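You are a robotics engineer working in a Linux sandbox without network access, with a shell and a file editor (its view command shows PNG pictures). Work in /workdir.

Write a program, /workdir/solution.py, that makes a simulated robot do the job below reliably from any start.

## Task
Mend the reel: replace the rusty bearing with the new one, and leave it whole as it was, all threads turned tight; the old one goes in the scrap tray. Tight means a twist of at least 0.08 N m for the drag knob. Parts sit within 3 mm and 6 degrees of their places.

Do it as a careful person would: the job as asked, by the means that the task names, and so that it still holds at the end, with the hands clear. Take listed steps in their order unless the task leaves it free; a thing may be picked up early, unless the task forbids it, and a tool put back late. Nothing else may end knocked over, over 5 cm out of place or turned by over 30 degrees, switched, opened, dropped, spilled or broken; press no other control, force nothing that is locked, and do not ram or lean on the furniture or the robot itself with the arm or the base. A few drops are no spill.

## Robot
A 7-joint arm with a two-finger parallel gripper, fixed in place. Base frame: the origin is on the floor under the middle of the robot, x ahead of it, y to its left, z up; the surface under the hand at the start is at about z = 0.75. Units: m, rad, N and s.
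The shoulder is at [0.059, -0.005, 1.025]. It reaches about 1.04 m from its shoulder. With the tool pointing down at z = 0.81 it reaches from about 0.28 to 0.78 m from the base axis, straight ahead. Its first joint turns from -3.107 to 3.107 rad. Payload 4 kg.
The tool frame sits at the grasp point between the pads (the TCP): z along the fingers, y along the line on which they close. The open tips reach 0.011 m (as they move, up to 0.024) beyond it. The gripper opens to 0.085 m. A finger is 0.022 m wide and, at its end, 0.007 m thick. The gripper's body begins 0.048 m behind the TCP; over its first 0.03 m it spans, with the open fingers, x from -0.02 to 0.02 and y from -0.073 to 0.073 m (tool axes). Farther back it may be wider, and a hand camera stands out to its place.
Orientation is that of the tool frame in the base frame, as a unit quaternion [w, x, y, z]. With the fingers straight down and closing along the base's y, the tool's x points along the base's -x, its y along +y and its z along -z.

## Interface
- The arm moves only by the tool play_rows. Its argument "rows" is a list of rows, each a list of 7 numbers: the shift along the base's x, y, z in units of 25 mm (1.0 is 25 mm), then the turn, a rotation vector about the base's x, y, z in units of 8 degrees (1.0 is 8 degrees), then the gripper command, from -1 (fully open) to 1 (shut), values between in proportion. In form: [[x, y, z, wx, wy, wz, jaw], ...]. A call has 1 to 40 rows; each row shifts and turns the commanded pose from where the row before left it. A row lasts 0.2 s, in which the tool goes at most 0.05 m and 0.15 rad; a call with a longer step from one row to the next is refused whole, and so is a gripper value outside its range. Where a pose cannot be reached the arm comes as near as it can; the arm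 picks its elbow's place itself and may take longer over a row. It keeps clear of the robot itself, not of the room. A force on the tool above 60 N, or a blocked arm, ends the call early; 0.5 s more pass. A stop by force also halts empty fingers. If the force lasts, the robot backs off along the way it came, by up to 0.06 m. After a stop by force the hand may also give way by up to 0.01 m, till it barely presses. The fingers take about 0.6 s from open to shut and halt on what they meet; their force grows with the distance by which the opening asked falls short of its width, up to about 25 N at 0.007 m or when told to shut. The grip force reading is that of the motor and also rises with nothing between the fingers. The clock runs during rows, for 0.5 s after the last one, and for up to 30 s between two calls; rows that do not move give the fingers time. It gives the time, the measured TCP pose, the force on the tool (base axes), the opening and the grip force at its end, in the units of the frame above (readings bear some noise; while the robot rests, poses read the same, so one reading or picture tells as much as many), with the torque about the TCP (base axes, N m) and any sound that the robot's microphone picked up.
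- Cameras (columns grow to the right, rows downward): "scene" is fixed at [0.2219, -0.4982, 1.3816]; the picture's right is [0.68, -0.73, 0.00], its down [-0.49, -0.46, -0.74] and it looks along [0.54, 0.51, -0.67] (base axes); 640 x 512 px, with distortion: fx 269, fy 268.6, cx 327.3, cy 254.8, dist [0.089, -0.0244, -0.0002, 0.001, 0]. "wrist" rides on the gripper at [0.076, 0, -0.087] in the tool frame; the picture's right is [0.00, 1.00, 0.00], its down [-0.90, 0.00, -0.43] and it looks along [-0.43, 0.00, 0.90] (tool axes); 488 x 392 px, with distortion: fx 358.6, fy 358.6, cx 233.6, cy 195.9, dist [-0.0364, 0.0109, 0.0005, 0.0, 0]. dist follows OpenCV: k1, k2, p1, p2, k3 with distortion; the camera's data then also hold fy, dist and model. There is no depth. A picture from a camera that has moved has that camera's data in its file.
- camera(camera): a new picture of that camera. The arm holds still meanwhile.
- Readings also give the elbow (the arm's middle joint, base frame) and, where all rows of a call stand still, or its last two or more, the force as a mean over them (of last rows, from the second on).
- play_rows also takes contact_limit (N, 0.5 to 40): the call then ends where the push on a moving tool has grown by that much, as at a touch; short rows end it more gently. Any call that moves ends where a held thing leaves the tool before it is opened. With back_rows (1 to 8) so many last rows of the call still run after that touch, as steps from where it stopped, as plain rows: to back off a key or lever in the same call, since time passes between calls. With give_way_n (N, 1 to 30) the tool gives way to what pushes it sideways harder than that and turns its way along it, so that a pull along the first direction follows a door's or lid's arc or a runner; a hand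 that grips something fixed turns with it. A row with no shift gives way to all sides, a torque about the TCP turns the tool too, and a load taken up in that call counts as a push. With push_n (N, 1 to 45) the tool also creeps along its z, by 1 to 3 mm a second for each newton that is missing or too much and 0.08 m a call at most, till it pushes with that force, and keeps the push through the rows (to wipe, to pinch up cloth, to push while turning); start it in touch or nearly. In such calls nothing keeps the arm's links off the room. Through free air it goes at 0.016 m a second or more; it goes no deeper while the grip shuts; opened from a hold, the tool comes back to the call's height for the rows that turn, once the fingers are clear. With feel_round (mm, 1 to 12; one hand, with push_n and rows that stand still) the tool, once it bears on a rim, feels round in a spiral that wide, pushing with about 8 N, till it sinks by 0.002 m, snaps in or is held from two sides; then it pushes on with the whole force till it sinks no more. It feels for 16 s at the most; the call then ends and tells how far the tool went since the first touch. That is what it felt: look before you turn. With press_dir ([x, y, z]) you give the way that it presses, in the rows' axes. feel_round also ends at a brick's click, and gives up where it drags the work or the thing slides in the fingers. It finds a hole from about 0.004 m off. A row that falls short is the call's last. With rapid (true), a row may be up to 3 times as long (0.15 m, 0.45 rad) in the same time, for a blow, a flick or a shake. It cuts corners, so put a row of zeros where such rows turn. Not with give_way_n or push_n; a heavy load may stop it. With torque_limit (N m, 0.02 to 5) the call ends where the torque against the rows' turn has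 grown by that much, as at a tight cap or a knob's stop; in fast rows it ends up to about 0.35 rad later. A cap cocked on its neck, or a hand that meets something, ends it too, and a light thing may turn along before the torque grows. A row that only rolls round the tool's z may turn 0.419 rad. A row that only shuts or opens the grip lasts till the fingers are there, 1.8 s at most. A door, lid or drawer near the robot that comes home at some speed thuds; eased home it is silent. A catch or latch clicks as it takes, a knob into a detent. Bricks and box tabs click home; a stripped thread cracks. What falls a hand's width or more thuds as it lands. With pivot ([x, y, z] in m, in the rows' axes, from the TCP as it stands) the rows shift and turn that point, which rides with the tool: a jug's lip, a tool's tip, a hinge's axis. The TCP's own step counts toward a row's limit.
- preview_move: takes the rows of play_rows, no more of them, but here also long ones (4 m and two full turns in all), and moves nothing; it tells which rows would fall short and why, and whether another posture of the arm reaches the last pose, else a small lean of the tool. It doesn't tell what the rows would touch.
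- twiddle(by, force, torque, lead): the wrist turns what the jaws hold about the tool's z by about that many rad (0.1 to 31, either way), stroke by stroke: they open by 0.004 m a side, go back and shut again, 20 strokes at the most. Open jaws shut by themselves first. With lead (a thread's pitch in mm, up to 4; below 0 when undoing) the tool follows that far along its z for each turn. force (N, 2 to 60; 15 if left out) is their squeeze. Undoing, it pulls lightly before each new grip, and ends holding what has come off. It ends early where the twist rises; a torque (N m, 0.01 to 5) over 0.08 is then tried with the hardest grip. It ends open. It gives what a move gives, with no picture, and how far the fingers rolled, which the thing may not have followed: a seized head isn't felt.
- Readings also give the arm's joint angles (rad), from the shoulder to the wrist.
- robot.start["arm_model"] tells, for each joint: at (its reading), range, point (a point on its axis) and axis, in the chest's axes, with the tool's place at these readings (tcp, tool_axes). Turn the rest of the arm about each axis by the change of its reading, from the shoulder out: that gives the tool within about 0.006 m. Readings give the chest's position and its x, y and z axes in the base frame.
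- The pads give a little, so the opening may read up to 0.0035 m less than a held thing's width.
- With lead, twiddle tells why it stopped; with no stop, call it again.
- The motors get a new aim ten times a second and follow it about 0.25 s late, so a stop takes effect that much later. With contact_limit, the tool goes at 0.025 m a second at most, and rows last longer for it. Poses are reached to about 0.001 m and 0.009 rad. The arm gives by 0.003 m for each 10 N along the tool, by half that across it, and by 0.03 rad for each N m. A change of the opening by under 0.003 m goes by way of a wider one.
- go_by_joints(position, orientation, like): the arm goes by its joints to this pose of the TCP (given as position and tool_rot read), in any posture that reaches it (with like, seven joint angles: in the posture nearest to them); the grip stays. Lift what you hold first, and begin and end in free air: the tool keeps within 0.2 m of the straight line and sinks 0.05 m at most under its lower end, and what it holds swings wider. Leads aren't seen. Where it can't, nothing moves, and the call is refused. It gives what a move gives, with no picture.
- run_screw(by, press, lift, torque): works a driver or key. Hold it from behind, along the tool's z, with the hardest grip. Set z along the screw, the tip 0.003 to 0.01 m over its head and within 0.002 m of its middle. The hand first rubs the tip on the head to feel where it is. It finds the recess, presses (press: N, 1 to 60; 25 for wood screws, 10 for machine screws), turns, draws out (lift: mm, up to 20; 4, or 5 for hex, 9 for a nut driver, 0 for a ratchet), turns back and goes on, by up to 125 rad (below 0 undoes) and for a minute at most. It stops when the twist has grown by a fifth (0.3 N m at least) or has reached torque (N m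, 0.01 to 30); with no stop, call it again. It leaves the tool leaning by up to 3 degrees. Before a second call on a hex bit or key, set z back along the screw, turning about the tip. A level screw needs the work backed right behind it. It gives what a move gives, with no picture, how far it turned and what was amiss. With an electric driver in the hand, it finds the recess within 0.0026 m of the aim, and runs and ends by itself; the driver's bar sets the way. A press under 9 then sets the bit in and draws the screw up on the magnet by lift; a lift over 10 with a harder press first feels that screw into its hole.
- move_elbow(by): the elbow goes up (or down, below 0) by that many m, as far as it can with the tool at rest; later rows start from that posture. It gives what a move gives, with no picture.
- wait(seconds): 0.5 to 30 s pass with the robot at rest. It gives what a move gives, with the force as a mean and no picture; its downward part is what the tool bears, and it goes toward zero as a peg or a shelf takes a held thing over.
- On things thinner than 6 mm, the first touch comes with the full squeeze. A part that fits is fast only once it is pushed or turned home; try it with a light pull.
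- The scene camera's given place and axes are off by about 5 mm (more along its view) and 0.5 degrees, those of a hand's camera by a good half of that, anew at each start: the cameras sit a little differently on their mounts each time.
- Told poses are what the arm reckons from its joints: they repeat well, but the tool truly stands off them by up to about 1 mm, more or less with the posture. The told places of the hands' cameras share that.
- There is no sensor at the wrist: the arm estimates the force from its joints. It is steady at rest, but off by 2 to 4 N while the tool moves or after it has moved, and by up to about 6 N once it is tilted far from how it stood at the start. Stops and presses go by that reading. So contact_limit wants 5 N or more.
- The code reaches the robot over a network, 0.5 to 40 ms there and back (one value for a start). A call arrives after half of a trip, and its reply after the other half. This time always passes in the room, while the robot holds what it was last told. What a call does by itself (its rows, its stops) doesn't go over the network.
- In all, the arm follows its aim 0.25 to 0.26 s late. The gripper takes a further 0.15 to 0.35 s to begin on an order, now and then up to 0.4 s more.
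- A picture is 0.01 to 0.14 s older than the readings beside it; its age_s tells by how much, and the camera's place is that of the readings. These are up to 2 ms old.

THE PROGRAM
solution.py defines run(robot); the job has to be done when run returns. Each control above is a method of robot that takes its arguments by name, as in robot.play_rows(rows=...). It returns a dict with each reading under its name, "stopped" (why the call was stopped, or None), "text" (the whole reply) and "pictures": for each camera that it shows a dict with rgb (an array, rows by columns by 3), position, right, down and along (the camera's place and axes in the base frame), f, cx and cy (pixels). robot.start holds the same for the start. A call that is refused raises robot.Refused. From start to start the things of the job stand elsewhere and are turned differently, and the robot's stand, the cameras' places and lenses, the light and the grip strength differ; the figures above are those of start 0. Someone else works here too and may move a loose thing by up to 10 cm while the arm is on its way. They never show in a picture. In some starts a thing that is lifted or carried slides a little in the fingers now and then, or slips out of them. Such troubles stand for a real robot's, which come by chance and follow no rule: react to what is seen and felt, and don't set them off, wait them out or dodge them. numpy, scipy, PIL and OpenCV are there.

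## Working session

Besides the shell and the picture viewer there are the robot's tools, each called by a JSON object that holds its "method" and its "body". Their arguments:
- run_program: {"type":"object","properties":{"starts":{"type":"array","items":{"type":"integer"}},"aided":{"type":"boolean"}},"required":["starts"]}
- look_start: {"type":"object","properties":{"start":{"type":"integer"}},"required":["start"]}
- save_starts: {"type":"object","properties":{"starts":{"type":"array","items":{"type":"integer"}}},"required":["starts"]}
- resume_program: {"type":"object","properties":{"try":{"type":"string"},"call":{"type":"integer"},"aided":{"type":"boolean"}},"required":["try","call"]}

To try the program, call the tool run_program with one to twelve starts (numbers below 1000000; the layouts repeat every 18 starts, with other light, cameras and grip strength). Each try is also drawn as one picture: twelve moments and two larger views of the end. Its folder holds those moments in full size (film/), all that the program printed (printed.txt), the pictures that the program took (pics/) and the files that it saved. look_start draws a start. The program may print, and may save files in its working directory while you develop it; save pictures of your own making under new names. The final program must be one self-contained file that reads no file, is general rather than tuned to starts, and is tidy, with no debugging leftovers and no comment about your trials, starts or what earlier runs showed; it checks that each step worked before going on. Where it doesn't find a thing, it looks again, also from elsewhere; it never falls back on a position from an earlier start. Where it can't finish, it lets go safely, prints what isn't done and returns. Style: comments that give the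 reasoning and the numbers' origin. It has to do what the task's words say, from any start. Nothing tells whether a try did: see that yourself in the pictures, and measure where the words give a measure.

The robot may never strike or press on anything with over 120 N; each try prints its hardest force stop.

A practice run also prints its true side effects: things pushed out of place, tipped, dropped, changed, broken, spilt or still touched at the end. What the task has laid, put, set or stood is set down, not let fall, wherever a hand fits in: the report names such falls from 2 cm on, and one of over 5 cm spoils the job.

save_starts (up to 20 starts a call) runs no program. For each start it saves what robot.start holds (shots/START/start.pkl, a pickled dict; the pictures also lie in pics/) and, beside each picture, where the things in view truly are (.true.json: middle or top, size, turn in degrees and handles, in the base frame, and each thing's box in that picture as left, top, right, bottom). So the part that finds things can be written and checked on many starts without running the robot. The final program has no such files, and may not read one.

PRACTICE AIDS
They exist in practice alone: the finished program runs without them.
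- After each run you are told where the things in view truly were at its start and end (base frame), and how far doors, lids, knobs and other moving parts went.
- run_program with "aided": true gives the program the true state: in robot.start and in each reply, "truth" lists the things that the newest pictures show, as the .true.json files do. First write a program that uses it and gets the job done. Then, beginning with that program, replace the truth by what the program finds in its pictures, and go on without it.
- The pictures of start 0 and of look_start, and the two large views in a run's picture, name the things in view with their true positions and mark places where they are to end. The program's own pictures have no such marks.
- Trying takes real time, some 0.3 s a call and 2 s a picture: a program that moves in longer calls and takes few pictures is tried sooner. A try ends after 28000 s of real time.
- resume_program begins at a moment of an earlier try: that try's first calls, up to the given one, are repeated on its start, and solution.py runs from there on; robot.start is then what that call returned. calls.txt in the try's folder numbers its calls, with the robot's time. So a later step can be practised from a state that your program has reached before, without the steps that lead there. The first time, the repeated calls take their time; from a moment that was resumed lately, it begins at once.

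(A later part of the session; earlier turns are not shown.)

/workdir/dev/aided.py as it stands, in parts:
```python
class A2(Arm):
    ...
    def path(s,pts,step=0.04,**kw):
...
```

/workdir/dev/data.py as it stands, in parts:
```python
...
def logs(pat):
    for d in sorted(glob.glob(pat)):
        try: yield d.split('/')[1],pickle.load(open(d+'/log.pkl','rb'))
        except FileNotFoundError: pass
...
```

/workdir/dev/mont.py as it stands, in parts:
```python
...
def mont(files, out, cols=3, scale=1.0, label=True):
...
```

```bash
cd /workdir && cat dev/aided.py && cat dev/t2.py dev/t3.py dev/data.py dev/mont.py && ls runs
```

```text
class A2(Arm):
    def __init__(s,robot):
        super().__init__(robot); s.log=[]; s.yaw=0
    def play(s,rows,**kw):
        s.last=s.r.play_rows(rows=[[float(v) for v in r] for r in rows],**kw); return s.last
    def ended(s): return bool(s.last['stopped']) or s.short() or 'stopped' in s.last['text']
    def path(s,pts,step=0.04,**kw):
        rows=[]; p=s.p; yaw=s.yaw
        fix=np.degrees(Rot.from_matrix(toolR(yaw)@s.R.T).as_rotvec())
        for q,y in pts:
            q=np.array(q,float); y=yaw if y is None else y
            pure=np.linalg.norm(q-p)<1e-9 and not rows and np.linalg.norm(fix)<1e-6
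            n=max(1,int(np.ceil(max(np.linalg.norm(q-p)/step,abs(y-yaw)/(20 if pure else 8)))))
            rows+=[[*((q-p)/n/0.025),0,0,(y-yaw)/n/8,s.jaw] for _ in range(n)]; p=q; yaw=y
        if np.linalg.norm(fix)>1e-6: rows=[[0,0,0,*(fix/8),s.jaw]]+rows
        for i in range(0,len(rows),40):
            s.play(rows[i:i+40],**kw)
            if s.ended(): break
        s.p=p; s.yaw=yaw; s.R=toolR(yaw)
        if s.ended(): s.resync(); brief(s,'ENDED')
        elif not kw: s.p=s.p+0.3*(np.array(s.last['position'])-s.p)*s.free
    free=1
    def resync(s):
        s.sync(); y=np.degrees(np.arctan2(-s.R[1,0],-s.R[0,0])); q7=s.last['joint angles'][6]
        g=np.degrees(q7+np.arctan2(s.p[1],s.p[0]-0.06))+180; s.yaw=y+360*np.round((g-y)/360)
    def go(s,p,yaw=None,**kw): s.path([(p,yaw)],**kw)
    def shot(s,tag,cam='wrist'):
        r=s.r.camera(camera=cam); p=r['pictures'][cam]
        s.log.append(dict(tag=tag,pic=p,truth=r['truth'],now={k:v for k,v in s.last.items() if k not in('pictures','truth')}))
        s.T={t['name']:t for t in r['truth'] if 'centre' in t}; s.top={t['name']:t for t in r['truth'] if 'top' in t}
        for n in ('new bearing','rusty bearing','reel spool','drag knob'):
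            if n in s.T and tag.startswith(('held','over')) and np.linalg.norm(np.array(s.T[n]['centre'])-s.last['position'])<0.05:
                print('  ',tag,n,'in hand',np.round((np.array(s.T[n]['centre'])-s.last['position'])@quat2R(s.last['tool_rot'])*1000,1),'tilt',s.T[n]['tilt'],'o',s.last['opening'])
        return r
    def where(s,n): return np.array(s.T[n]['centre'])
class Lost(Exception): pass
GR={'drag knob':(0.0265,0.03,0.0099),'reel spool':(0.023,0.075,0.053),'new bearing':(0.019,0.04,0.021),'rusty bearing':(0.019,0.04,0.021)}
def check(a,name):
    if a.last['opening']<GR[name][2]-0.004 or 'left' in a.last['text'] or 'leaves' in a.last['text']:
        print('LOST',name,a.last['text']); a.last=a.r.wait(seconds=1); a.shot('lost'); print(a.T.get(name)); raise Lost()
def pick(a,name,yaw,guess):
    dz,w,o=GR[name]; a.jaw=J(w)
    a.path([([*a.p[:2],max(a.p[2],0.965)],None),([*guess[:2],0.965],yaw),([*guess[:2],guess[2]+dz+0.06],yaw)])
    for i in range(4):
        a.shot('look '+name); c=a.where(name)
        if np.linalg.norm(c[:2]-a.p[:2])<0.005: break
        print('MOVED',name,guess,'->',a.T[name],'t',a.last['time_s']); a.go([*c[:2],a.p[2]])
    if a.T[name]['tilt']>10: print('TILTED',a.T[name]); raise SystemExit
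    if name=='drag knob':
        y=a.T[name]['yaw']; yaw=y+180*np.round((yaw-y)/180)
    a.go([*c[:2],c[2]+dz+0.03],yaw); a.go(c+[0,0,dz],step=0.005,contact_limit=8); a.shot('at '+name)
    if np.linalg.norm(a.where(name)-c)>0.003: print('MOVED LATE',name,c,a.T[name]); return pick(a,name,yaw,a.where(name))
    grip(a,1); a.shot('held0 '+name)
def carry(a,name,pts):
    a.path(pts); check(a,name); a.shot('over '+name)
def rel(a,name): return a.where(name)-np.array(a.last['position'])
def park(a,name,xy,yaw,z):
    carry(a,name,[([*xy,a.p[2]],yaw),([*xy,z+GR[name][0]+0.015],yaw)])
    a.go([*xy,z+GR[name][0]-0.006],step=0.004,contact_limit=6); check(a,name)
    grip(a,J(GR[name][2]+(0.006 if 'bearing' in name else 0.016))); a.go(a.p+[0,0,0.06]); a.shot('parked '+name); return a.where(name)
def fit(a,name,k,zover,zend,yaw):
    carry(a,name,[([*a.p[:2],zover+0.003],None),([*k[:2],zover+0.003],yaw)])
    for i in range(4):
        xy=k[:2]-rel(a,name)[:2]*(np.abs(rel(a,name)[:2])>0.0008)
        a.go([*xy,zover]); a.go([*xy,zend-0.006],step=0.004,contact_limit=6); check(a,name); a.shot('held seat '+name)
        if a.last['position'][2]<zend+0.002: return
        print('RETRY',name); a.go([*xy,zover]); a.shot('over '+name)
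def job(a):
    robot=a.r; T={t['name']:t for t in robot.start['truth']}
    k=np.array(T['drag knob']['centre'])
    a.joints([k[0]-0.10,k[1],1.10],toolR(10)); a.yaw=10; brief(a,'overview'); a.shot('overview'); a.shot('scene',cam='scene')
    nb=np.array(T['new bearing']['centre']); tray=np.array(T['scrap tray'].get('top',T['scrap tray'].get('centre')))
    a.go([*k[:2],0.985])
    for y in (10,270,180,90):
        a.free=0 if y!=10 else 1; a.go(a.p,y); a.shot('calib')
    a.free=1
    if np.linalg.norm(a.where('drag knob')-k)>0.001: print('REEL MOVED',a.T['drag knob']); k=a.where('drag knob')
    a.jaw=J(0.048); a.go([*k[:2],0.9535],step=0.01); brief(a,'at knob'); a.free=0
    for i in range(16):
        rows=[] if i==0 else [[0,0,0,0,0,0,J(0.048)],[0,0,-0.1,0,0,0,J(0.048)]]+[[0,0,0,0,0,-22.5/8,J(0.048)]]*8+[[0,0,0,0,0,0,J(0.048)]]
        rows+=[[0,0,0,0,0,0,1]]+[[0,0,0,0,0,22.5/8,1]]*8+[[0,0,0.12,0,0,0,1]]
        a.play(rows); a.jaw=1; a.p=a.p+[0,0,0.003 if i==0 else 0.0005]; a.yaw=270; a.R=toolR(270)
        if i in(0,1,10) or a.ended(): brief(a,f'undo {i}')
        if a.p[2]-a.last['position'][2]<0.001 and a.last['contact_force'][2]>-3: brief(a,f'off? {i}'); 
        if i>=11: break
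    a.go(a.p+[0,0,0.008],step=0.004,contact_limit=8); a.free=1; a.shot('held0 drag knob'); 
    side=1 if tray[1]<k[1] else -1
    parts={}
    def persist(name,f,yaw):
        for i in range(3):
            try: return f()
            except Lost:
                a.resync(); a.jaw=-1; a.go([k[0]-0.1,k[1],1.05],10); a.shot('search'); print(a.T.get(name)); pick(a,name,yaw,a.where(name))
                a.go([*a.p[:2],a.p[2]+0.02])
    kp=persist('drag knob',lambda:park(a,'drag knob',k[:2]+[-0.09,0.055*side],10,0.773),10)
    a.jaw=J(0.075); a.path([([*a.p[:2],0.97],None),([*k[:2],0.97],270)]); a.shot('look spool on reel')
    a.go([*k[:2],0.913],step=0.01); grip(a,1); a.shot('held0 reel spool'); a.go([*k[:2],0.979],step=0.01)
    def f():
        check(a,'reel spool'); return park(a,'reel spool',k[:2]+[-0.08,0.135*side],270,0.784)
    sp=persist('reel spool',f,270)
    a.jaw=J(0.04); a.path([([*a.p[:2],0.96],None),([*k[:2],0.96],270)]); a.shot('look rusty on reel')
    a.go([*k[:2],0.8985],step=0.01); grip(a,1); a.shot('held0 rusty bearing'); a.go([*k[:2],0.956],step=0.01)
    def f():
        check(a,'rusty bearing')
        carry(a,'rusty bearing',[([*a.p[:2],0.956],None),([tray[0]+0.03,tray[1],0.956],180)])
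        t=a.top['scrap tray']; 
        if np.linalg.norm(np.array(t['top'])[:2]-tray[:2])>0.003: print('TRAY MOVED',tray,t)
        y=t['yaw']+90; y=y+180*np.round((180-y)/180)
        return park(a,'rusty bearing',np.array(t['top'][:2]),y,0.7675)
    persist('rusty bearing',f,270)
    pick(a,'new bearing',270,nb)
    persist('new bearing',lambda:fit(a,'new bearing',k,0.952,0.8985,270),270)
    grip(a,J(0.04)); a.go([*k[:2],0.96],step=0.015); a.shot('look new on reel')
    pick(a,'reel spool',270,sp)
    persist('reel spool',lambda:fit(a,'reel spool',k,0.976,0.913,270),270)
    grip(a,J(0.07)); a.go([*k[:2],0.97],step=0.015); a.shot('look spool on reel')
    pick(a,'drag knob',10,kp)
    persist('drag knob',lambda:fit(a,'drag knob',k,0.969,0.9595,282),10)
    a.free=0; a.go(a.p-[0,0,0.001])
    for i in range(11):
        rows=[[0,0,0,0,0,-22.5/8,1]]*8+[[0,0,0,0,0,0,J(0.048)],[0,0,-0.02,0,0,0,J(0.048)]]+[[0,0,0,0,0,22.5/8,J(0.048)]]*8+[[0,0,0,0,0,0,J(0.048)],[0,0,0,0,0,0,1]]
        a.play(rows); a.p=a.p-[0,0,0.0005]
        if i in (0,10) or a.ended(): brief(a,f'do {i}')
    a.jaw=1; a.yaw=282; a.go(a.p,282-160); brief(a,'tighten')
    for i in range(14):
        a.go(a.p,a.yaw-4); print('  ',a.yaw,a.last['wrist_torque'][2],a.last['opening'])
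        if a.last['opening']>0.0105: break
    grip(a,J(0.048)); a.go([*k[:2],0.985]); a.shot('end'); print(a.T['drag knob'])
def run(robot):
    a=A2(robot)
    try: job(a)
    except SystemExit: pass
    finally: pickle.dump(a.log,open('log.pkl','wb'))
import sys,time; sys.path.insert(0,'dev')
from main import *; from data import *; from mont import mont
f=lambda v: ' '.join('%5.1f'%x for x in v)
def hand(l):
    q=l['now']['tool_rot']; return Pose(l['now']['position'],Rotation.from_quat([*q[1:],q[0]]).as_matrix()@OVER)
def view(l,mount=None): return View(l['pic'],mount,hand(l),l['now']['opening'])
class R: pass
def bench(n,L):
    r=R(); r.start=L[0]['now']; b=Bench(r); m,p,Rr=pickle.load(open('dev/mounts.pkl','rb'))[n]; b.mount=m; b.at[REEL]=Pose(p,Rr); return b
NAMES={NEW:'new bearing',OLD:'rusty bearing',SPOOL:'reel spool',KNOB:'drag knob',TRAY:'scrap tray'}
def true(l,th):
    t=T(l,NAMES[th]); return None if t is None else np.r_[t['centre'][:2],t['centre'][2]-th.bulk[0,3]/2]
if __name__=='__main__':
  ims=[]
  for n,L in logs('runs/01[23]*'):
    b=bench(n,L); V=[view(l,b.mount) for l in L if l['tag'] in('overview','calib')]; t=time.process_time(); b.chart(V); k=b.at[REEL]
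    off=k.p-np.r_[T(L[0],'drag knob')['centre'][:2],.76]
    out=f"{n} {time.process_time()-t:.1f}s mat {f((b.mat.p-k.p)[:2]*1000)} {b.mat.yaw:.0f} tall {len(b.tall)} ymax {((b.tall[:,1]-k.p[1])*1000)[b.tall[:,1]<k.p[1]-.1].max():.0f}"
    for th in(TRAY,NEW):
        out+=' | '+th.name
        for v in V:
            b.at.pop(th,None); out+=' %.0f'%(np.linalg.norm(b.at[th].p-true(L[0],th)-off)*1000) if b.find(v,th) else ' -'
    print(out)
    out='    base only:'
    for v in V[1:]: r=fit([v],REEL.outlines,k,LEVEL); out+=' |'+f((r.pose.p-k.p)[:2]*1000)+' %.2f'%r.support[0]
    out+='  new:'
    for l in L:
        if l['tag'] in('look new bearing','at new bearing'):
            b.at.pop(NEW,None); v=view(l,b.mount); ok=b.find(v,NEW); out+=' |'+f((b.at[NEW].p-true(l,NEW)-off)*1000)+' z%.1f'%((fit([v],NEW.outlines,b.at[NEW],ANY_HEIGHT).pose.p[2]-.768)*1000) if ok else ' | -'
    print(out)
    im=np.zeros((320,320,3),np.uint8); px=lambda p:tuple(np.round((np.array(p[:2])-k.p[:2])*400+160).astype(int)[::-1].tolist())
    for o in b.obstacles(): cv2.circle(im,px(o),max(1,int(o[2]*400)),(255,255,255) if o[3]>1 else (0,255,0),1)
    cv2.polylines(im,[np.array([px(b.mat(np.r_[MAT_HALF*s,0])) for s in((1,1),(1,-1),(-1,-1),(-1,1))])],True,(255,0,0)); cv2.putText(im,n,(3,12),0,.4,(0,255,255)); ims.append(im)
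  mont(ims,'dev/m1.png',6,1)
import sys,time; sys.path.insert(0,'dev')
from t2 import *
for n,L in logs('runs/01[23]*'):
    b=bench(n,L); k=b.at[REEL]; v=view(L[0],b.mount); out=n
    for s in candidates(v,NEW,k.p,.45):
        r=fit([v],NEW.outlines,s,ANY_HEIGHT); d=np.linalg.norm(r.pose.p-true(L[0],NEW))
        if r.support.mean()>.25 or d<.02: out+=' | %.0f %s'%(d*1000,np.round(r.support,2))
    print(out)
for n,L in logs('runs/012*'):
    b=bench(n,L); b.chart([view(l,b.mount) for l in L if l['tag'] in('overview','calib')]); k=b.at[REEL]; off=k.p-np.r_[T(L[0],'drag knob')['centre'][:2],.76]
    b.find(view(L[0],b.mount),TRAY); b.on_shaft={}
    print(n)
    for i,l in enumerate(L):
        tag=l['tag']; th=[t for t in NAMES if NAMES[t] in tag]
        if tag=='scene': continue
        v=view(l,b.mount); out=''
        if th and true(l,th[0]) is not None:
            th=th[0]; tr=true(l,th)+off
            if tag.startswith(('held','over')):
                b.held=th; b.in_hand=Pose([0,0,-th.grip]); b.feel(v); r=fit([v],th.outlines,v.hand@b.in_hand,IN_HAND)
                out=f"hand {f(b.in_hand.p*1000)} true {f(v.hand.inverse()(tr)*1000)} {np.round(r.support,2)}"
            else:
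                b.at.pop(th,None); ok=b.find(v,th)
                if ok: r=fit([v],th.outlines,b.at[th],ANY_HEIGHT); out=f"err {f((b.at[th].p-tr)*1000)} free z {(r.pose.p[2]-tr[2])*1000:.1f} {np.round(r.support,2)} yaw {b.at[th].yaw:.0f} {T(l,NAMES[th])['yaw']}"
                else: out='not found'
        if np.linalg.norm(v.hand.p[:2]-k.p[:2])<.01 and tag!='calib':
            b.on_shaft={SPOOL:0} if 'spool on' in tag or 'knob' in tag else {OLD:0} if 'rusty on' in tag else {NEW:0} if 'new on' in tag else {}
            r=fit([v],b.outlines(REEL),k,LEVEL); out+=f"  REEL {f((r.pose.p-k.p)[:2]*1000)} {np.round(r.support,2)}"; b.on_shaft={}
        if out: print(f'  {i:2d} {tag[:18]:18s}',out)
import pickle,glob,numpy as np
def logs(pat):
    for d in sorted(glob.glob(pat)):
        try: yield d.split('/')[1],pickle.load(open(d+'/log.pkl','rb'))
        except FileNotFoundError: pass
def T(l,n):
    for t in l['truth']:
        if t['name']==n and 'centre' in t: return t
import sys, cv2, numpy as np
def mont(files, out, cols=3, scale=1.0, label=True):
    ims=[cv2.imread(f) if isinstance(f,str) else f for f in files]
    h=max(i.shape[0] for i in ims); w=max(i.shape[1] for i in ims)
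    rows=(len(ims)+cols-1)//cols
    M=np.zeros((rows*h,cols*w,3),np.uint8)
    for k,i in enumerate(ims):
        i=i.copy()
        if label and isinstance(files[k],str): cv2.putText(i,files[k][-30:],(3,12),0,0.4,(0,255,255),1)
        M[k//cols*h:k//cols*h+i.shape[0],k%cols*w:k%cols*w+i.shape[1]]=i
    if scale!=1: M=cv2.resize(M,None,fx=scale,fy=scale,interpolation=cv2.INTER_CUBIC if scale>1 else cv2.INTER_AREA)
    cv2.imwrite(out,M)
if __name__=='__main__':
    mont(sys.argv[4:],sys.argv[1],int(sys.argv[2]),float(sys.argv[3]))
002_start0
003_start0
004_start0
005_start0
006_start0
007_start0
008_start0
009_start0
010_start0
011_start0
012_start1
012_start2
012_start5
013_start0
013_start11
013_start12
013_start3
013_start4
013_start6
013_start7
013_start9
```

View /workdir/start0/pics/000_scene.png

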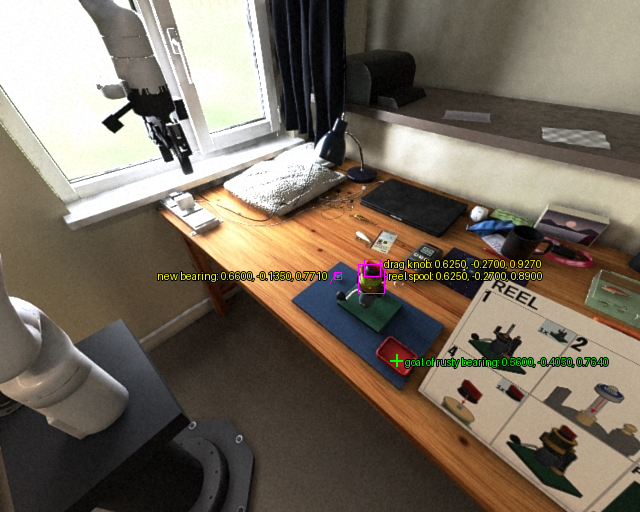

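```bash
cd /workdir && ls runs/012_start1 && cat runs/012_start1/printed.txt | cut -c1-260 | head -80; cat dev/common.py | head -70
```

```text
calls.txt
film
film.png
log.pkl
pics
printed.txt
solution.py
ik [-0.47  0.65  0.66  0.83 -0.39  1.75 -2.02] 1.6530511373138928e-06
overview   t=2.3 p=[0.4753, -0.3698, 1.0999] yaw=9.8 F=[-0.1, -1.0, 0.8] T=[0.23, 0.14, -0.03] o=0.0852 g=0.0
at knob    t=14.7 p=[0.5746, -0.3691, 0.9538] yaw=90.2 F=[-0.7, -0.9, 0.5] T=[0.2, 0.06, -0.09] o=0.048 g=0.0
undo 0     t=19.2 p=[0.5748, -0.3708, 0.9543] yaw=-89.6 F=[1.2, -2.9, -0.9] T=[-0.01, 0.06, 0.02] o=0.01 g=27.3
undo 1     t=28.0 p=[0.5748, -0.3702, 0.9542] yaw=-89.8 F=[-0.6, -2.7, -5.0] T=[0.03, 0.14, -0.06] o=0.01 g=28.3
undo 10    t=105.1 p=[0.5749, -0.3705, 0.9587] yaw=-89.7 F=[-0.1, -3.4, -3.2] T=[0.16, 0.17, -0.09] o=0.01 g=27.6
off? 11    t=113.6 p=[0.5747, -0.3701, 0.9619] yaw=-89.8 F=[-0.4, -1.2, -0.3] T=[0.23, 0.05, -0.05] o=0.01 g=28.0
   held0 drag knob drag knob in hand [ 0.1  0.5 25.8] tilt 0 o 0.01
   over drag knob drag knob in hand [ 0.5  0.2 25.9] tilt 0 o 0.01
ENDED      t=124.6 p=[0.4849, -0.3134, 0.7994] yaw=10.4 F=[-0.2, 0.1, 1.8] T=[0.09, 0.09, 0.02] o=0.01 g=27.6 stopped in row 6: the force on the tool changed by as much as was asked; the commanded pose now lies on the row's line, as far along as the tool got
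   held0 reel spool reel spool in hand [ 0.3 -0.3 22.8] tilt 0 o 0.0528
   over reel spool reel spool in hand [ 1.   0.3 22.2] tilt 0 o 0.0528
ENDED      t=144.2 p=[0.4946, -0.2354, 0.8068] yaw=-90.1 F=[0.3, -0.6, 0.8] T=[0.01, 0.25, -0.02] o=0.0528 g=27.6 stopped in row 6: the force on the tool changed by as much as was asked; the commanded pose now lies on the row's line, as far along as the tool g
   held0 rusty bearing rusty bearing in hand [-0.5 -0.1 18.6] tilt 0 o 0.0208
   over rusty bearing rusty bearing in hand [ 0.3 -0.3 18. ] tilt 0 o 0.0208
   over rusty bearing rusty bearing in hand [ 0.2  0.4 18. ] tilt 0 o 0.0208
ENDED      t=160.4 p=[0.5103, -0.5056, 0.7881] yaw=-179.8 F=[-0.2, -0.3, 0.7] T=[0.09, 0.18, -0.02] o=0.0208 g=27.5 stopped in row 6: the force on the tool changed by as much as was asked; the commanded pose now lies on the row's line, as far along as the tool
   held0 new bearing new bearing in hand [ 0.4 -0.  18.7] tilt 0 o 0.0208
   over new bearing new bearing in hand [ 0.8  0.1 18. ] tilt 0 o 0.0208
ENDED      t=177.4 p=[0.5748, -0.3707, 0.8978] yaw=-90.2 F=[0.5, 1.8, 1.6] T=[0.06, 0.01, 0.14] o=0.0208 g=27.8 stopped in row 15: the force on the tool changed by as much as was asked; the commanded pose now lies on the row's line, as far along as the tool go
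   held seat new bearing new bearing in hand [ 0.7  0.2 18.8] tilt 0 o 0.0208
   held0 reel spool reel spool in hand [ 0.6  0.3 22.7] tilt 0 o 0.0528
   over reel spool reel spool in hand [ 0.9 -0.2 22.5] tilt 0 o 0.0528
ENDED      t=194.0 p=[0.5747, -0.3709, 0.9126] yaw=-90.2 F=[0.0, 0.6, 2.0] T=[0.0, 0.1, 0.03] o=0.0528 g=26.9 stopped in row 18: the force on the tool changed by as much as was asked; the commanded pose now lies on the row's line, as far along as the tool got
   held seat reel spool new bearing in hand [ 0.9  0.3 33.6] tilt 0 o 0.0528
   held seat reel spool reel spool in hand [ 0.9  0.3 22.6] tilt 0 o 0.0528
   held0 drag knob drag knob in hand [ 0.3 -0.1 25.5] tilt 1 o 0.01
ENDED      t=210.8 p=[0.4864, -0.3138, 0.9729] yaw=12.7 F=[-1.0, -1.8, 1.6] T=[0.34, -0.03, 0.0] o=0.0 g=19.8 stopped in row 7: the held thing left the tool; the commanded pose is now the measured one
LOST drag knob time_s: 210.8
position: [0.4864, -0.3138, 0.9729]
tool_rot: [0.0, -0.111, 0.994, -0.003]
contact_force: [-1.0, -1.8, 1.6]
wrist_torque: [0.34, -0.03, 0.0]
opening: 0.0
finger_force: 19.8
joint angles: [-0.656, 0.576, -0.035, 1.304, 0.024, 1.258, -2.302]
elbow: [0.238, -0.1441, 1.3782]
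joints allow a turn about the tool's z of: [1.396, -6.109]
chest position: [-0.0, 0.0001, 1.0247]
chest axes: [[1.0, 0.0, 0.0], [0.0, 1.0, 0.0], [0.0, 0.0, 1.0]]
stopped in row 7: the held thing left the tool; the commanded pose is now the measured one
{'name': 'drag knob', 'centre': [0.489, -0.316, 0.773], 'size': [0.036, 0.034, 0.026], 'yaw': 12.0, 'tilt': 0, 'foot_top_z': [0.76, 0.786]}
{'name': 'drag knob', 'centre': [0.489, -0.316, 0.773], 'size': [0.036, 0.034, 0.026], 'yaw': 12.0, 'tilt': 0, 'foot_top_z': [0.76, 0.786]}
   held0 drag knob drag knob in hand [ 0.6 -0.5 26.8] tilt 1 o 0.01
   over drag knob drag knob in hand [ 1.2  0.1 31.5] tilt 0 o 0.01
ENDED      t=231.2 p=[0.575, -0.3709, 0.9661] yaw=-78.0 F=[0.8, -0.5, 0.6] T=[0.33, 0.25, -0.07] o=0.01 g=27.7 stopped in row 3: the force on the tool changed by as much as was asked; the commanded pose now lies on the row's line, as far along as the tool got
   held seat drag knob drag knob in hand [ 0.8  0.2 31.1] tilt 0 o 0.01
RETRY drag knob
   over drag knob drag knob in hand [ 0.7 -0.3 31. ] tilt 0 o 0.01
ENDED      t=234.1 p=[0.5748, -0.3706, 0.9644] yaw=-78.0 F=[1.0, 0.7, 1.0] T=[-0.1, 0.2, -0.02] o=0.01 g=27.9 stopped in row 3: the force on the tool changed by as much as was asked; the commanded pose now lies on the row's line, as far along as the tool got
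   held seat drag knob drag knob in hand [ 0.6  0.2 31.4] tilt 0 o 0.01
RETRY drag knob
   over drag knob drag knob in hand [ 0.8  0.2 31. ] tilt 0 o 0.01
ENDED      t=237.0 p=[0.5747, -0.3704, 0.9645] yaw=-78.0 F=[1.4, -2.1, 0.6] T=[0.28, 0.35, -0.07] o=0.01 g=28.2 stopped in row 4: the force on the tool changed by as much as was asked; the commanded pose now lies on the row's line, as far along as the tool got
   held seat drag knob drag knob in hand [ 0.3  0.3 31.5] tilt 0 o 0.01
RETRY drag knob
   over drag knob drag knob in hand [ 0.3  0.4 30.3] tilt 0 o 0.01
ENDED      t=239.9 p=[0.5749, -0.3704, 0.9644] yaw=-78.1 F=[0.8, -0.8, 0.8] T=[0.11, 0.18, 0.0] o=0.01 g=27.8 stopped in row 3: the force on the tool changed by as much as was asked; the commanded pose now lies on the row's line, as far along as the tool got
   held seat drag knob drag knob in hand [ 0.6  0.3 31.4] tilt 0 o 0.01
RETRY drag knob
   over drag knob drag knob in hand [ 0.9  0.2 30. ] tilt 0 o 0.01
do 0       t=249.7 p=[0.5748, -0.3702, 0.9674] yaw=-78.1 F=[-1.1, -0.2, 0.5] T=[0.05, 0.29, -0.01] o=0.01 g=28.2 mean force: [-0.47, -0.2, 0.8]
do 2       t=260.0 p=[0.5767, -0.3687, 0.9692] yaw=165.8 F=[-1.0, -0.1, 0.7] T=[0.24, 0.03, -0.05] o=0.0 g=22.4 stopped in row 6: the held thing left the tool; the commanded pose is now the measured one
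do 4       t=269.7 p=[0.5757, -0.3696, 0.9691] yaw=160.8 F=[0.3, -1.2, -0.9] T=[0.22, 0.22, 0.04] o=0.0 g=23.0 stopped in row 2: the held thing left the tool; the commanded pose is now the measured one
do 8       t=296.8 p=[0.5748, -0.3708, 0.9683] yaw=81.2 F=[-0.7, -1.8, 1.2] T=[0.12, 0.24, -0.07] o=0.0 g=20.0 stopped in row 5: the held thing left the tool; the commanded pose is now the measured one
do 9       t=300.3 p=[0.5751, -0.3705, 0.9684] yaw=-58.2 F=[0.8, -0.6, 0.8] T=[0.06, 0.22, 0.01] o=0.0 g=20.2 out of reach, approached as far as the arm can: row 7 (row 7: joint 7 at its end (1 is at the shoulder); short by 0.0 m and 0.314 rad)
do 10      t=301.7 p=[0.5752, -0.3704, 0.9684] yaw=-58.7 F=[-0.3, -0.2, 0.7] T=[0.08, -0.02, -0.06] o=0.0 g=20.2 out of reach, approached as far as the arm can: row 1 (row 1: joint 7 at its end (1 is at the shoulder); short by 0.0 m and 0.384 rad)
ENDED      t=302.7 p=[0.5753, -0.3702, 0.9686] yaw=-58.8 F=[-1.0, -1.8, 3.2] T=[0.13, 0.03, -0.11] o=0.0 g=20.2 out of reach, approached as far as the arm can: row 2 (row 2: joint 7 at its end (1 is at the shoulder); short by 0.001 m and 0.14 rad)
tighten    t=302.7 p=[0.5753, -0.3702, 0.9686] yaw=-58.8 F=[-1.0, -1.8, 3.2] T=[0.13, 0.03, -0.11] o=0.0 g=20.2 out of reach, approached as far as the arm can: row 2 (row 2: joint 7 at its end (1 is at the shoulder); short by 0.001 m and 0.14 rad)
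ENDED      t=303.6 p=[0.5756, -0.3682, 0.9688] yaw=-58.7 F=[2.2, -0.2, 2.7] T=[0.0, 0.17, -0.06] o=0.0 g=17.5 out of reach, approached as far as the arm can: row 2 (row 2: joint 7 at its end (1 is at the shoulder); short by 0.0 m and 0.07 rad)
   -58.66552200212715 -0.06 0.0
ENDED      t=304.5 p=[0.5755, -0.3682, 0.9688] yaw=-58.7 F=[2.5, 0.0, 2.3] T=[0.0, 0.16, -0.07] o=0.0 g=17.7 out of reach, approached as far as the arm can: row 2 (row 2: joint 7 at its end (1 is at the shoulder); short by 0.0 m and 0.07 rad)
   -58.66552200212715 -0.07 0.0
ENDED      t=305.4 p=[0.5731, -0.3686, 0.9686] yaw=-59.0 F=[2.3, -1.7, 2.7] T=[0.09, 0.3, -0.07] o=0.0 g=20.3 out of reach, approached as far as the arm can: row 2 (row 2: joint 6, 7 at its end (1 is at the shoulder); short by 0.001 m and 0.07 rad)
   -58.97805209608036 -0.07 0.0
ENDED      t=306.4 p=[0.5732, -0.3686, 0.9686] yaw=-59.0 F=[2.2, -1.5, 3.0] T=[0.16, 0.18, -0.1] o=0.0 g=18.2 out of reach, approached as far as the arm can: row 2 (row 2: joint 6, 7 at its end (1 is at the shoulder); short by 0.0 m and 0.07 rad)
   -58.97801223119167 -0.1 0.0
ENDED      t=307.3 p=[0.5732, -0.3685, 0.9686] yaw=-59.5 F=[1.0, -0.9, 2.7] T=[0.22, 0.14, 0.0] o=0.0 g=17.6 out of reach, approached as far as the arm can: row 2 (row 2: joint 7 at its end (1 is at the shoulder); short by 0.0 m and 0.07 rad)
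   -59.489704383933535 0.0 0.0
ENDED      t=308.2 p=[0.5727, -0.3681, 0.9686] yaw=-59.5 F=[2.2, -2.3, 3.9] T=[0.21, 0.22, 0.01] o=0.0 g=20.0 out of reach, approached as far as the arm can: row 2 (row 2: joint 7 at its end (1 is at the shoulder); short by 0.001 m and 0.07 rad)
import numpy as np, cv2, pickle
from scipy.spatial.transform import Rotation as Rot
def quat2R(q): return Rot.from_quat([q[1],q[2],q[3],q[0]]).as_matrix()
def R2quat(R):
    q=Rot.from_matrix(R).as_quat(); return [float(v) for v in (q[3],q[0],q[1],q[2])]
DOWN=np.diag([-1.,1.,-1.])
def toolR(yaw=0,pitch=0):
    return Rot.from_euler('z',yaw,degrees=True).as_matrix()@Rot.from_euler('y',pitch,degrees=True).as_matrix()@DOWN
CAM=np.array([0.076,0,-0.087]); CAMDIR=np.array([-0.4313,0,0.9022])
class Kin:
    def __init__(s,start):
        m=start['arm_model']; s.at=np.array(m['at']); s.rng=np.array(m['range']); s.pt=np.array(m['point']); s.ax=np.array(m['axis'])
        s.ax/=np.linalg.norm(s.ax,axis=1)[:,None]
        s.tcp=np.array(m['tcp']); s.R0=Rot.from_matrix(np.array(m['tool_axes']).T).as_matrix(); s.c=np.array(start['chest position'])
    def fk(s,q):
        R=np.eye(3); t=s.c.copy(); P=[];A=[]
        for i in range(7):
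            P.append(R@s.pt[i]+t); A.append(R@s.ax[i])
            Ri=Rot.from_rotvec(s.ax[i]*(q[i]-s.at[i])).as_matrix()
            t=t+R@(s.pt[i]-Ri@s.pt[i]); R=R@Ri
        p=R@s.tcp+t; P=np.array(P);A=np.array(A)
        return p,R@s.R0,np.vstack([np.cross(A,p-P).T,A.T]),P
    def ik(s,p,R,q0=None):
        az=np.arctan2(p[1],p[0]-0.06)
        yaw=np.arctan2(R[1,0],R[0,0])
        q=np.array([-az,0.6,0,1.3,0,1.2,(yaw-az+np.pi)%(2*np.pi)-np.pi]) if q0 is None else np.array(q0,float)
        for it in range(100):
            pp,RR,J,_=s.fk(q)
            e=np.r_[p-pp,Rot.from_matrix(R@RR.T).as_rotvec()]
            if np.linalg.norm(e)<1e-4: break
            dq=J.T@np.linalg.solve(J@J.T+1e-4*np.eye(6),e)
            q=np.clip(q+dq*min(1,0.3/np.abs(dq).max()),s.rng[:,0],s.rng[:,1])
        return q,np.linalg.norm(e)
class Arm:
    def __init__(s,robot):
        s.r=robot; s.last=robot.start; s.sync(); s.jaw=-1
        s.k=Kin(robot.start) if 'arm_model' in robot.start else None
    def sync(s):
        s.p=np.array(s.last['position']); s.R=quat2R(s.last['tool_rot'])
    def short(s): return any('out of reach' in k for k in s.last)
    def move(s,p=None,R=None,jaw=None,step=0.035,rstep=0.12,hold=0,**kw):
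        p=s.p if p is None else np.array(p,float); R=s.R if R is None else R
        if jaw is not None: s.jaw=jaw
        d=p-s.p; w=Rot.from_matrix(R@s.R.T).as_rotvec()
        n=max(1,int(np.ceil(max(np.linalg.norm(d)/step,np.linalg.norm(w)/rstep))))
        rows=[[*(d/n/0.025),*(np.degrees(w)/n/8),s.jaw]]*n+[[0,0,0,0,0,0,s.jaw]]*hold
        rows=[[float(v) for v in r] for r in rows]
        for i in range(0,len(rows),40):
            s.last=s.r.play_rows(rows=rows[i:i+40],**kw)
            if s.last['stopped'] or s.short(): break
        s.p=p; s.R=R
        if s.last['stopped'] or s.short(): s.sync()
        return s.last
    def joints(s,p,R):
        q,e=s.k.ik(np.array(p),R); print('ik',np.round(q,2),e)
        s.last=s.r.go_by_joints(position=[float(v) for v in p],orientation=R2quat(R),like=[float(v) for v in q]); s.sync()
    def look(s,target,dist,yaw=0,pitch=0,joints=False):
        R=toolR(yaw,pitch); c=np.array(target)-R@CAMDIR*dist
        (s.joints if joints else s.move)(c-R@CAM,R)
        return s.r.camera(camera='wrist')
    def show(s,tag=''):
        l=s.last
        print(tag,'|',' | '.join(x for x in l['text'].split('\n') if not x.startswith(('chest','elbow'))))
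def truth(r,name):
    for t in r['truth']:
        if t['name']==name: return t
def J(w): return float(np.clip(1-2*w/0.085,-1,1))
def brief(a,tag=''):
    l=a.last; R=quat2R(l['tool_rot'])
    extra=[x for x in l['text'].split('\n') if not x.startswith(('chest','elbow','time_s','position','tool_rot','contact_f','wrist_t','opening','finger_f','joint'))]
```

```bash
cd /workdir && python3 -c "
import sys; sys.path.insert(0,'dev')
from data import *
from mont import mont
import cv2
for n,L in logs('runs/012_start1'):
    print([(i,l['tag']) for i,l in enumerate(L)])
    ims=[]
    for i,l in enumerate(L):
        if l['tag'] in ('scene',): continue
        im=cv2.cvtColor(l['pic']['rgb'],cv2.COLOR_RGB2BGR).copy(); cv2.putText(im,str(i)+' '+l['tag'],(3,22),0,.8,(0,255,255),2); ims.append(im)
    mont(ims,'dev/m1.png',7,.5)
    print(L[0]['truth'])
"
```

```text
[(0, 'overview'), (1, 'scene'), (2, 'calib'), (3, 'calib'), (4, 'calib'), (5, 'calib'), (6, 'held0 drag knob'), (7, 'over drag knob'), (8, 'parked drag knob'), (9, 'look spool on reel'), (10, 'held0 reel spool'), (11, 'over reel spool'), (12, 'parked reel spool'), (13, 'look rusty on reel'), (14, 'held0 rusty bearing'), (15, 'over rusty bearing'), (16, 'over rusty bearing'), (17, 'parked rusty bearing'), (18, 'look new bearing'), (19, 'at new bearing'), (20, 'held0 new bearing'), (21, 'over new bearing'), (22, 'held seat new bearing'), (23, 'look new on reel'), (24, 'look reel spool'), (25, 'at reel spool'), (26, 'held0 reel spool'), (27, 'over reel spool'), (28, 'held seat reel spool'), (29, 'look spool on reel'), (30, 'look drag knob'), (31, 'at drag knob'), (32, 'held0 drag knob'), (33, 'lost'), (34, 'search'), (35, 'look drag knob'), (36, 'at drag knob'), (37, 'held0 drag knob'), (38, 'over drag knob'), (39, 'held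 seat drag knob'), (40, 'over drag knob'), (41, 'held seat drag knob'), (42, 'over drag knob'), (43, 'held seat drag knob'), (44, 'over drag knob'), (45, 'held seat drag knob'), (46, 'over drag knob'), (47, 'end')]
[{'name': 'new bearing', 'centre': [0.61, -0.235, 0.771], 'size': [0.022, 0.021, 0.007], 'yaw': -90.0, 'tilt': 0, 'foot_top_z': [0.768, 0.775]}, {'name': 'reel spool', 'centre': [0.575, -0.37, 0.89], 'size': [0.058, 0.058, 0.048], 'yaw': -90.0, 'tilt': 0, 'foot_top_z': [0.866, 0.914]}, {'name': 'drag knob', 'centre': [0.575, -0.37, 0.927], 'size': [0.036, 0.034, 0.026], 'yaw': -90.0, 'tilt': 0, 'foot_top_z': [0.914, 0.94]}, {'name': 'scrap tray', 'top': [0.51, -0.505, 0.764], 'size': [0.068, 0.052], 'yaw': -90.0}, {'name': 'fishing reel', 'centre': [0.589, -0.367, 0.842], 'size': [0.147, 0.122, 0.164], 'yaw': -90.0, 'tilt': 0, 'foot_top_z': [0.76, 0.924]}, {'name': 'reel work board', 'centre': [0.565, -0.37, 0.761], 'size': [0.36, 0.22, 0.022], 'yaw': -90.0, 'tilt': 0, 'foot_top_z': [0.75, 0.772]}, {'name': 'scrap tray', 'centre': [0.51, -0.505, 0.768], 'size': [0.08, 0.064, 0.016], 'yaw': -90.0, 'tilt': 0, 'foot_top_z': [0.76, 0.776]}, {'name': 'scale hook', 'centre': [0.731, -0.383, 0.757], 'moves': 'turns', 'axis': [-0.26, 0.0, 0.97], 'pivot': [0.754, -0.384, 0.763], 'now': -0.1, 'shut_open': [-100.0, 100.0]}]
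```

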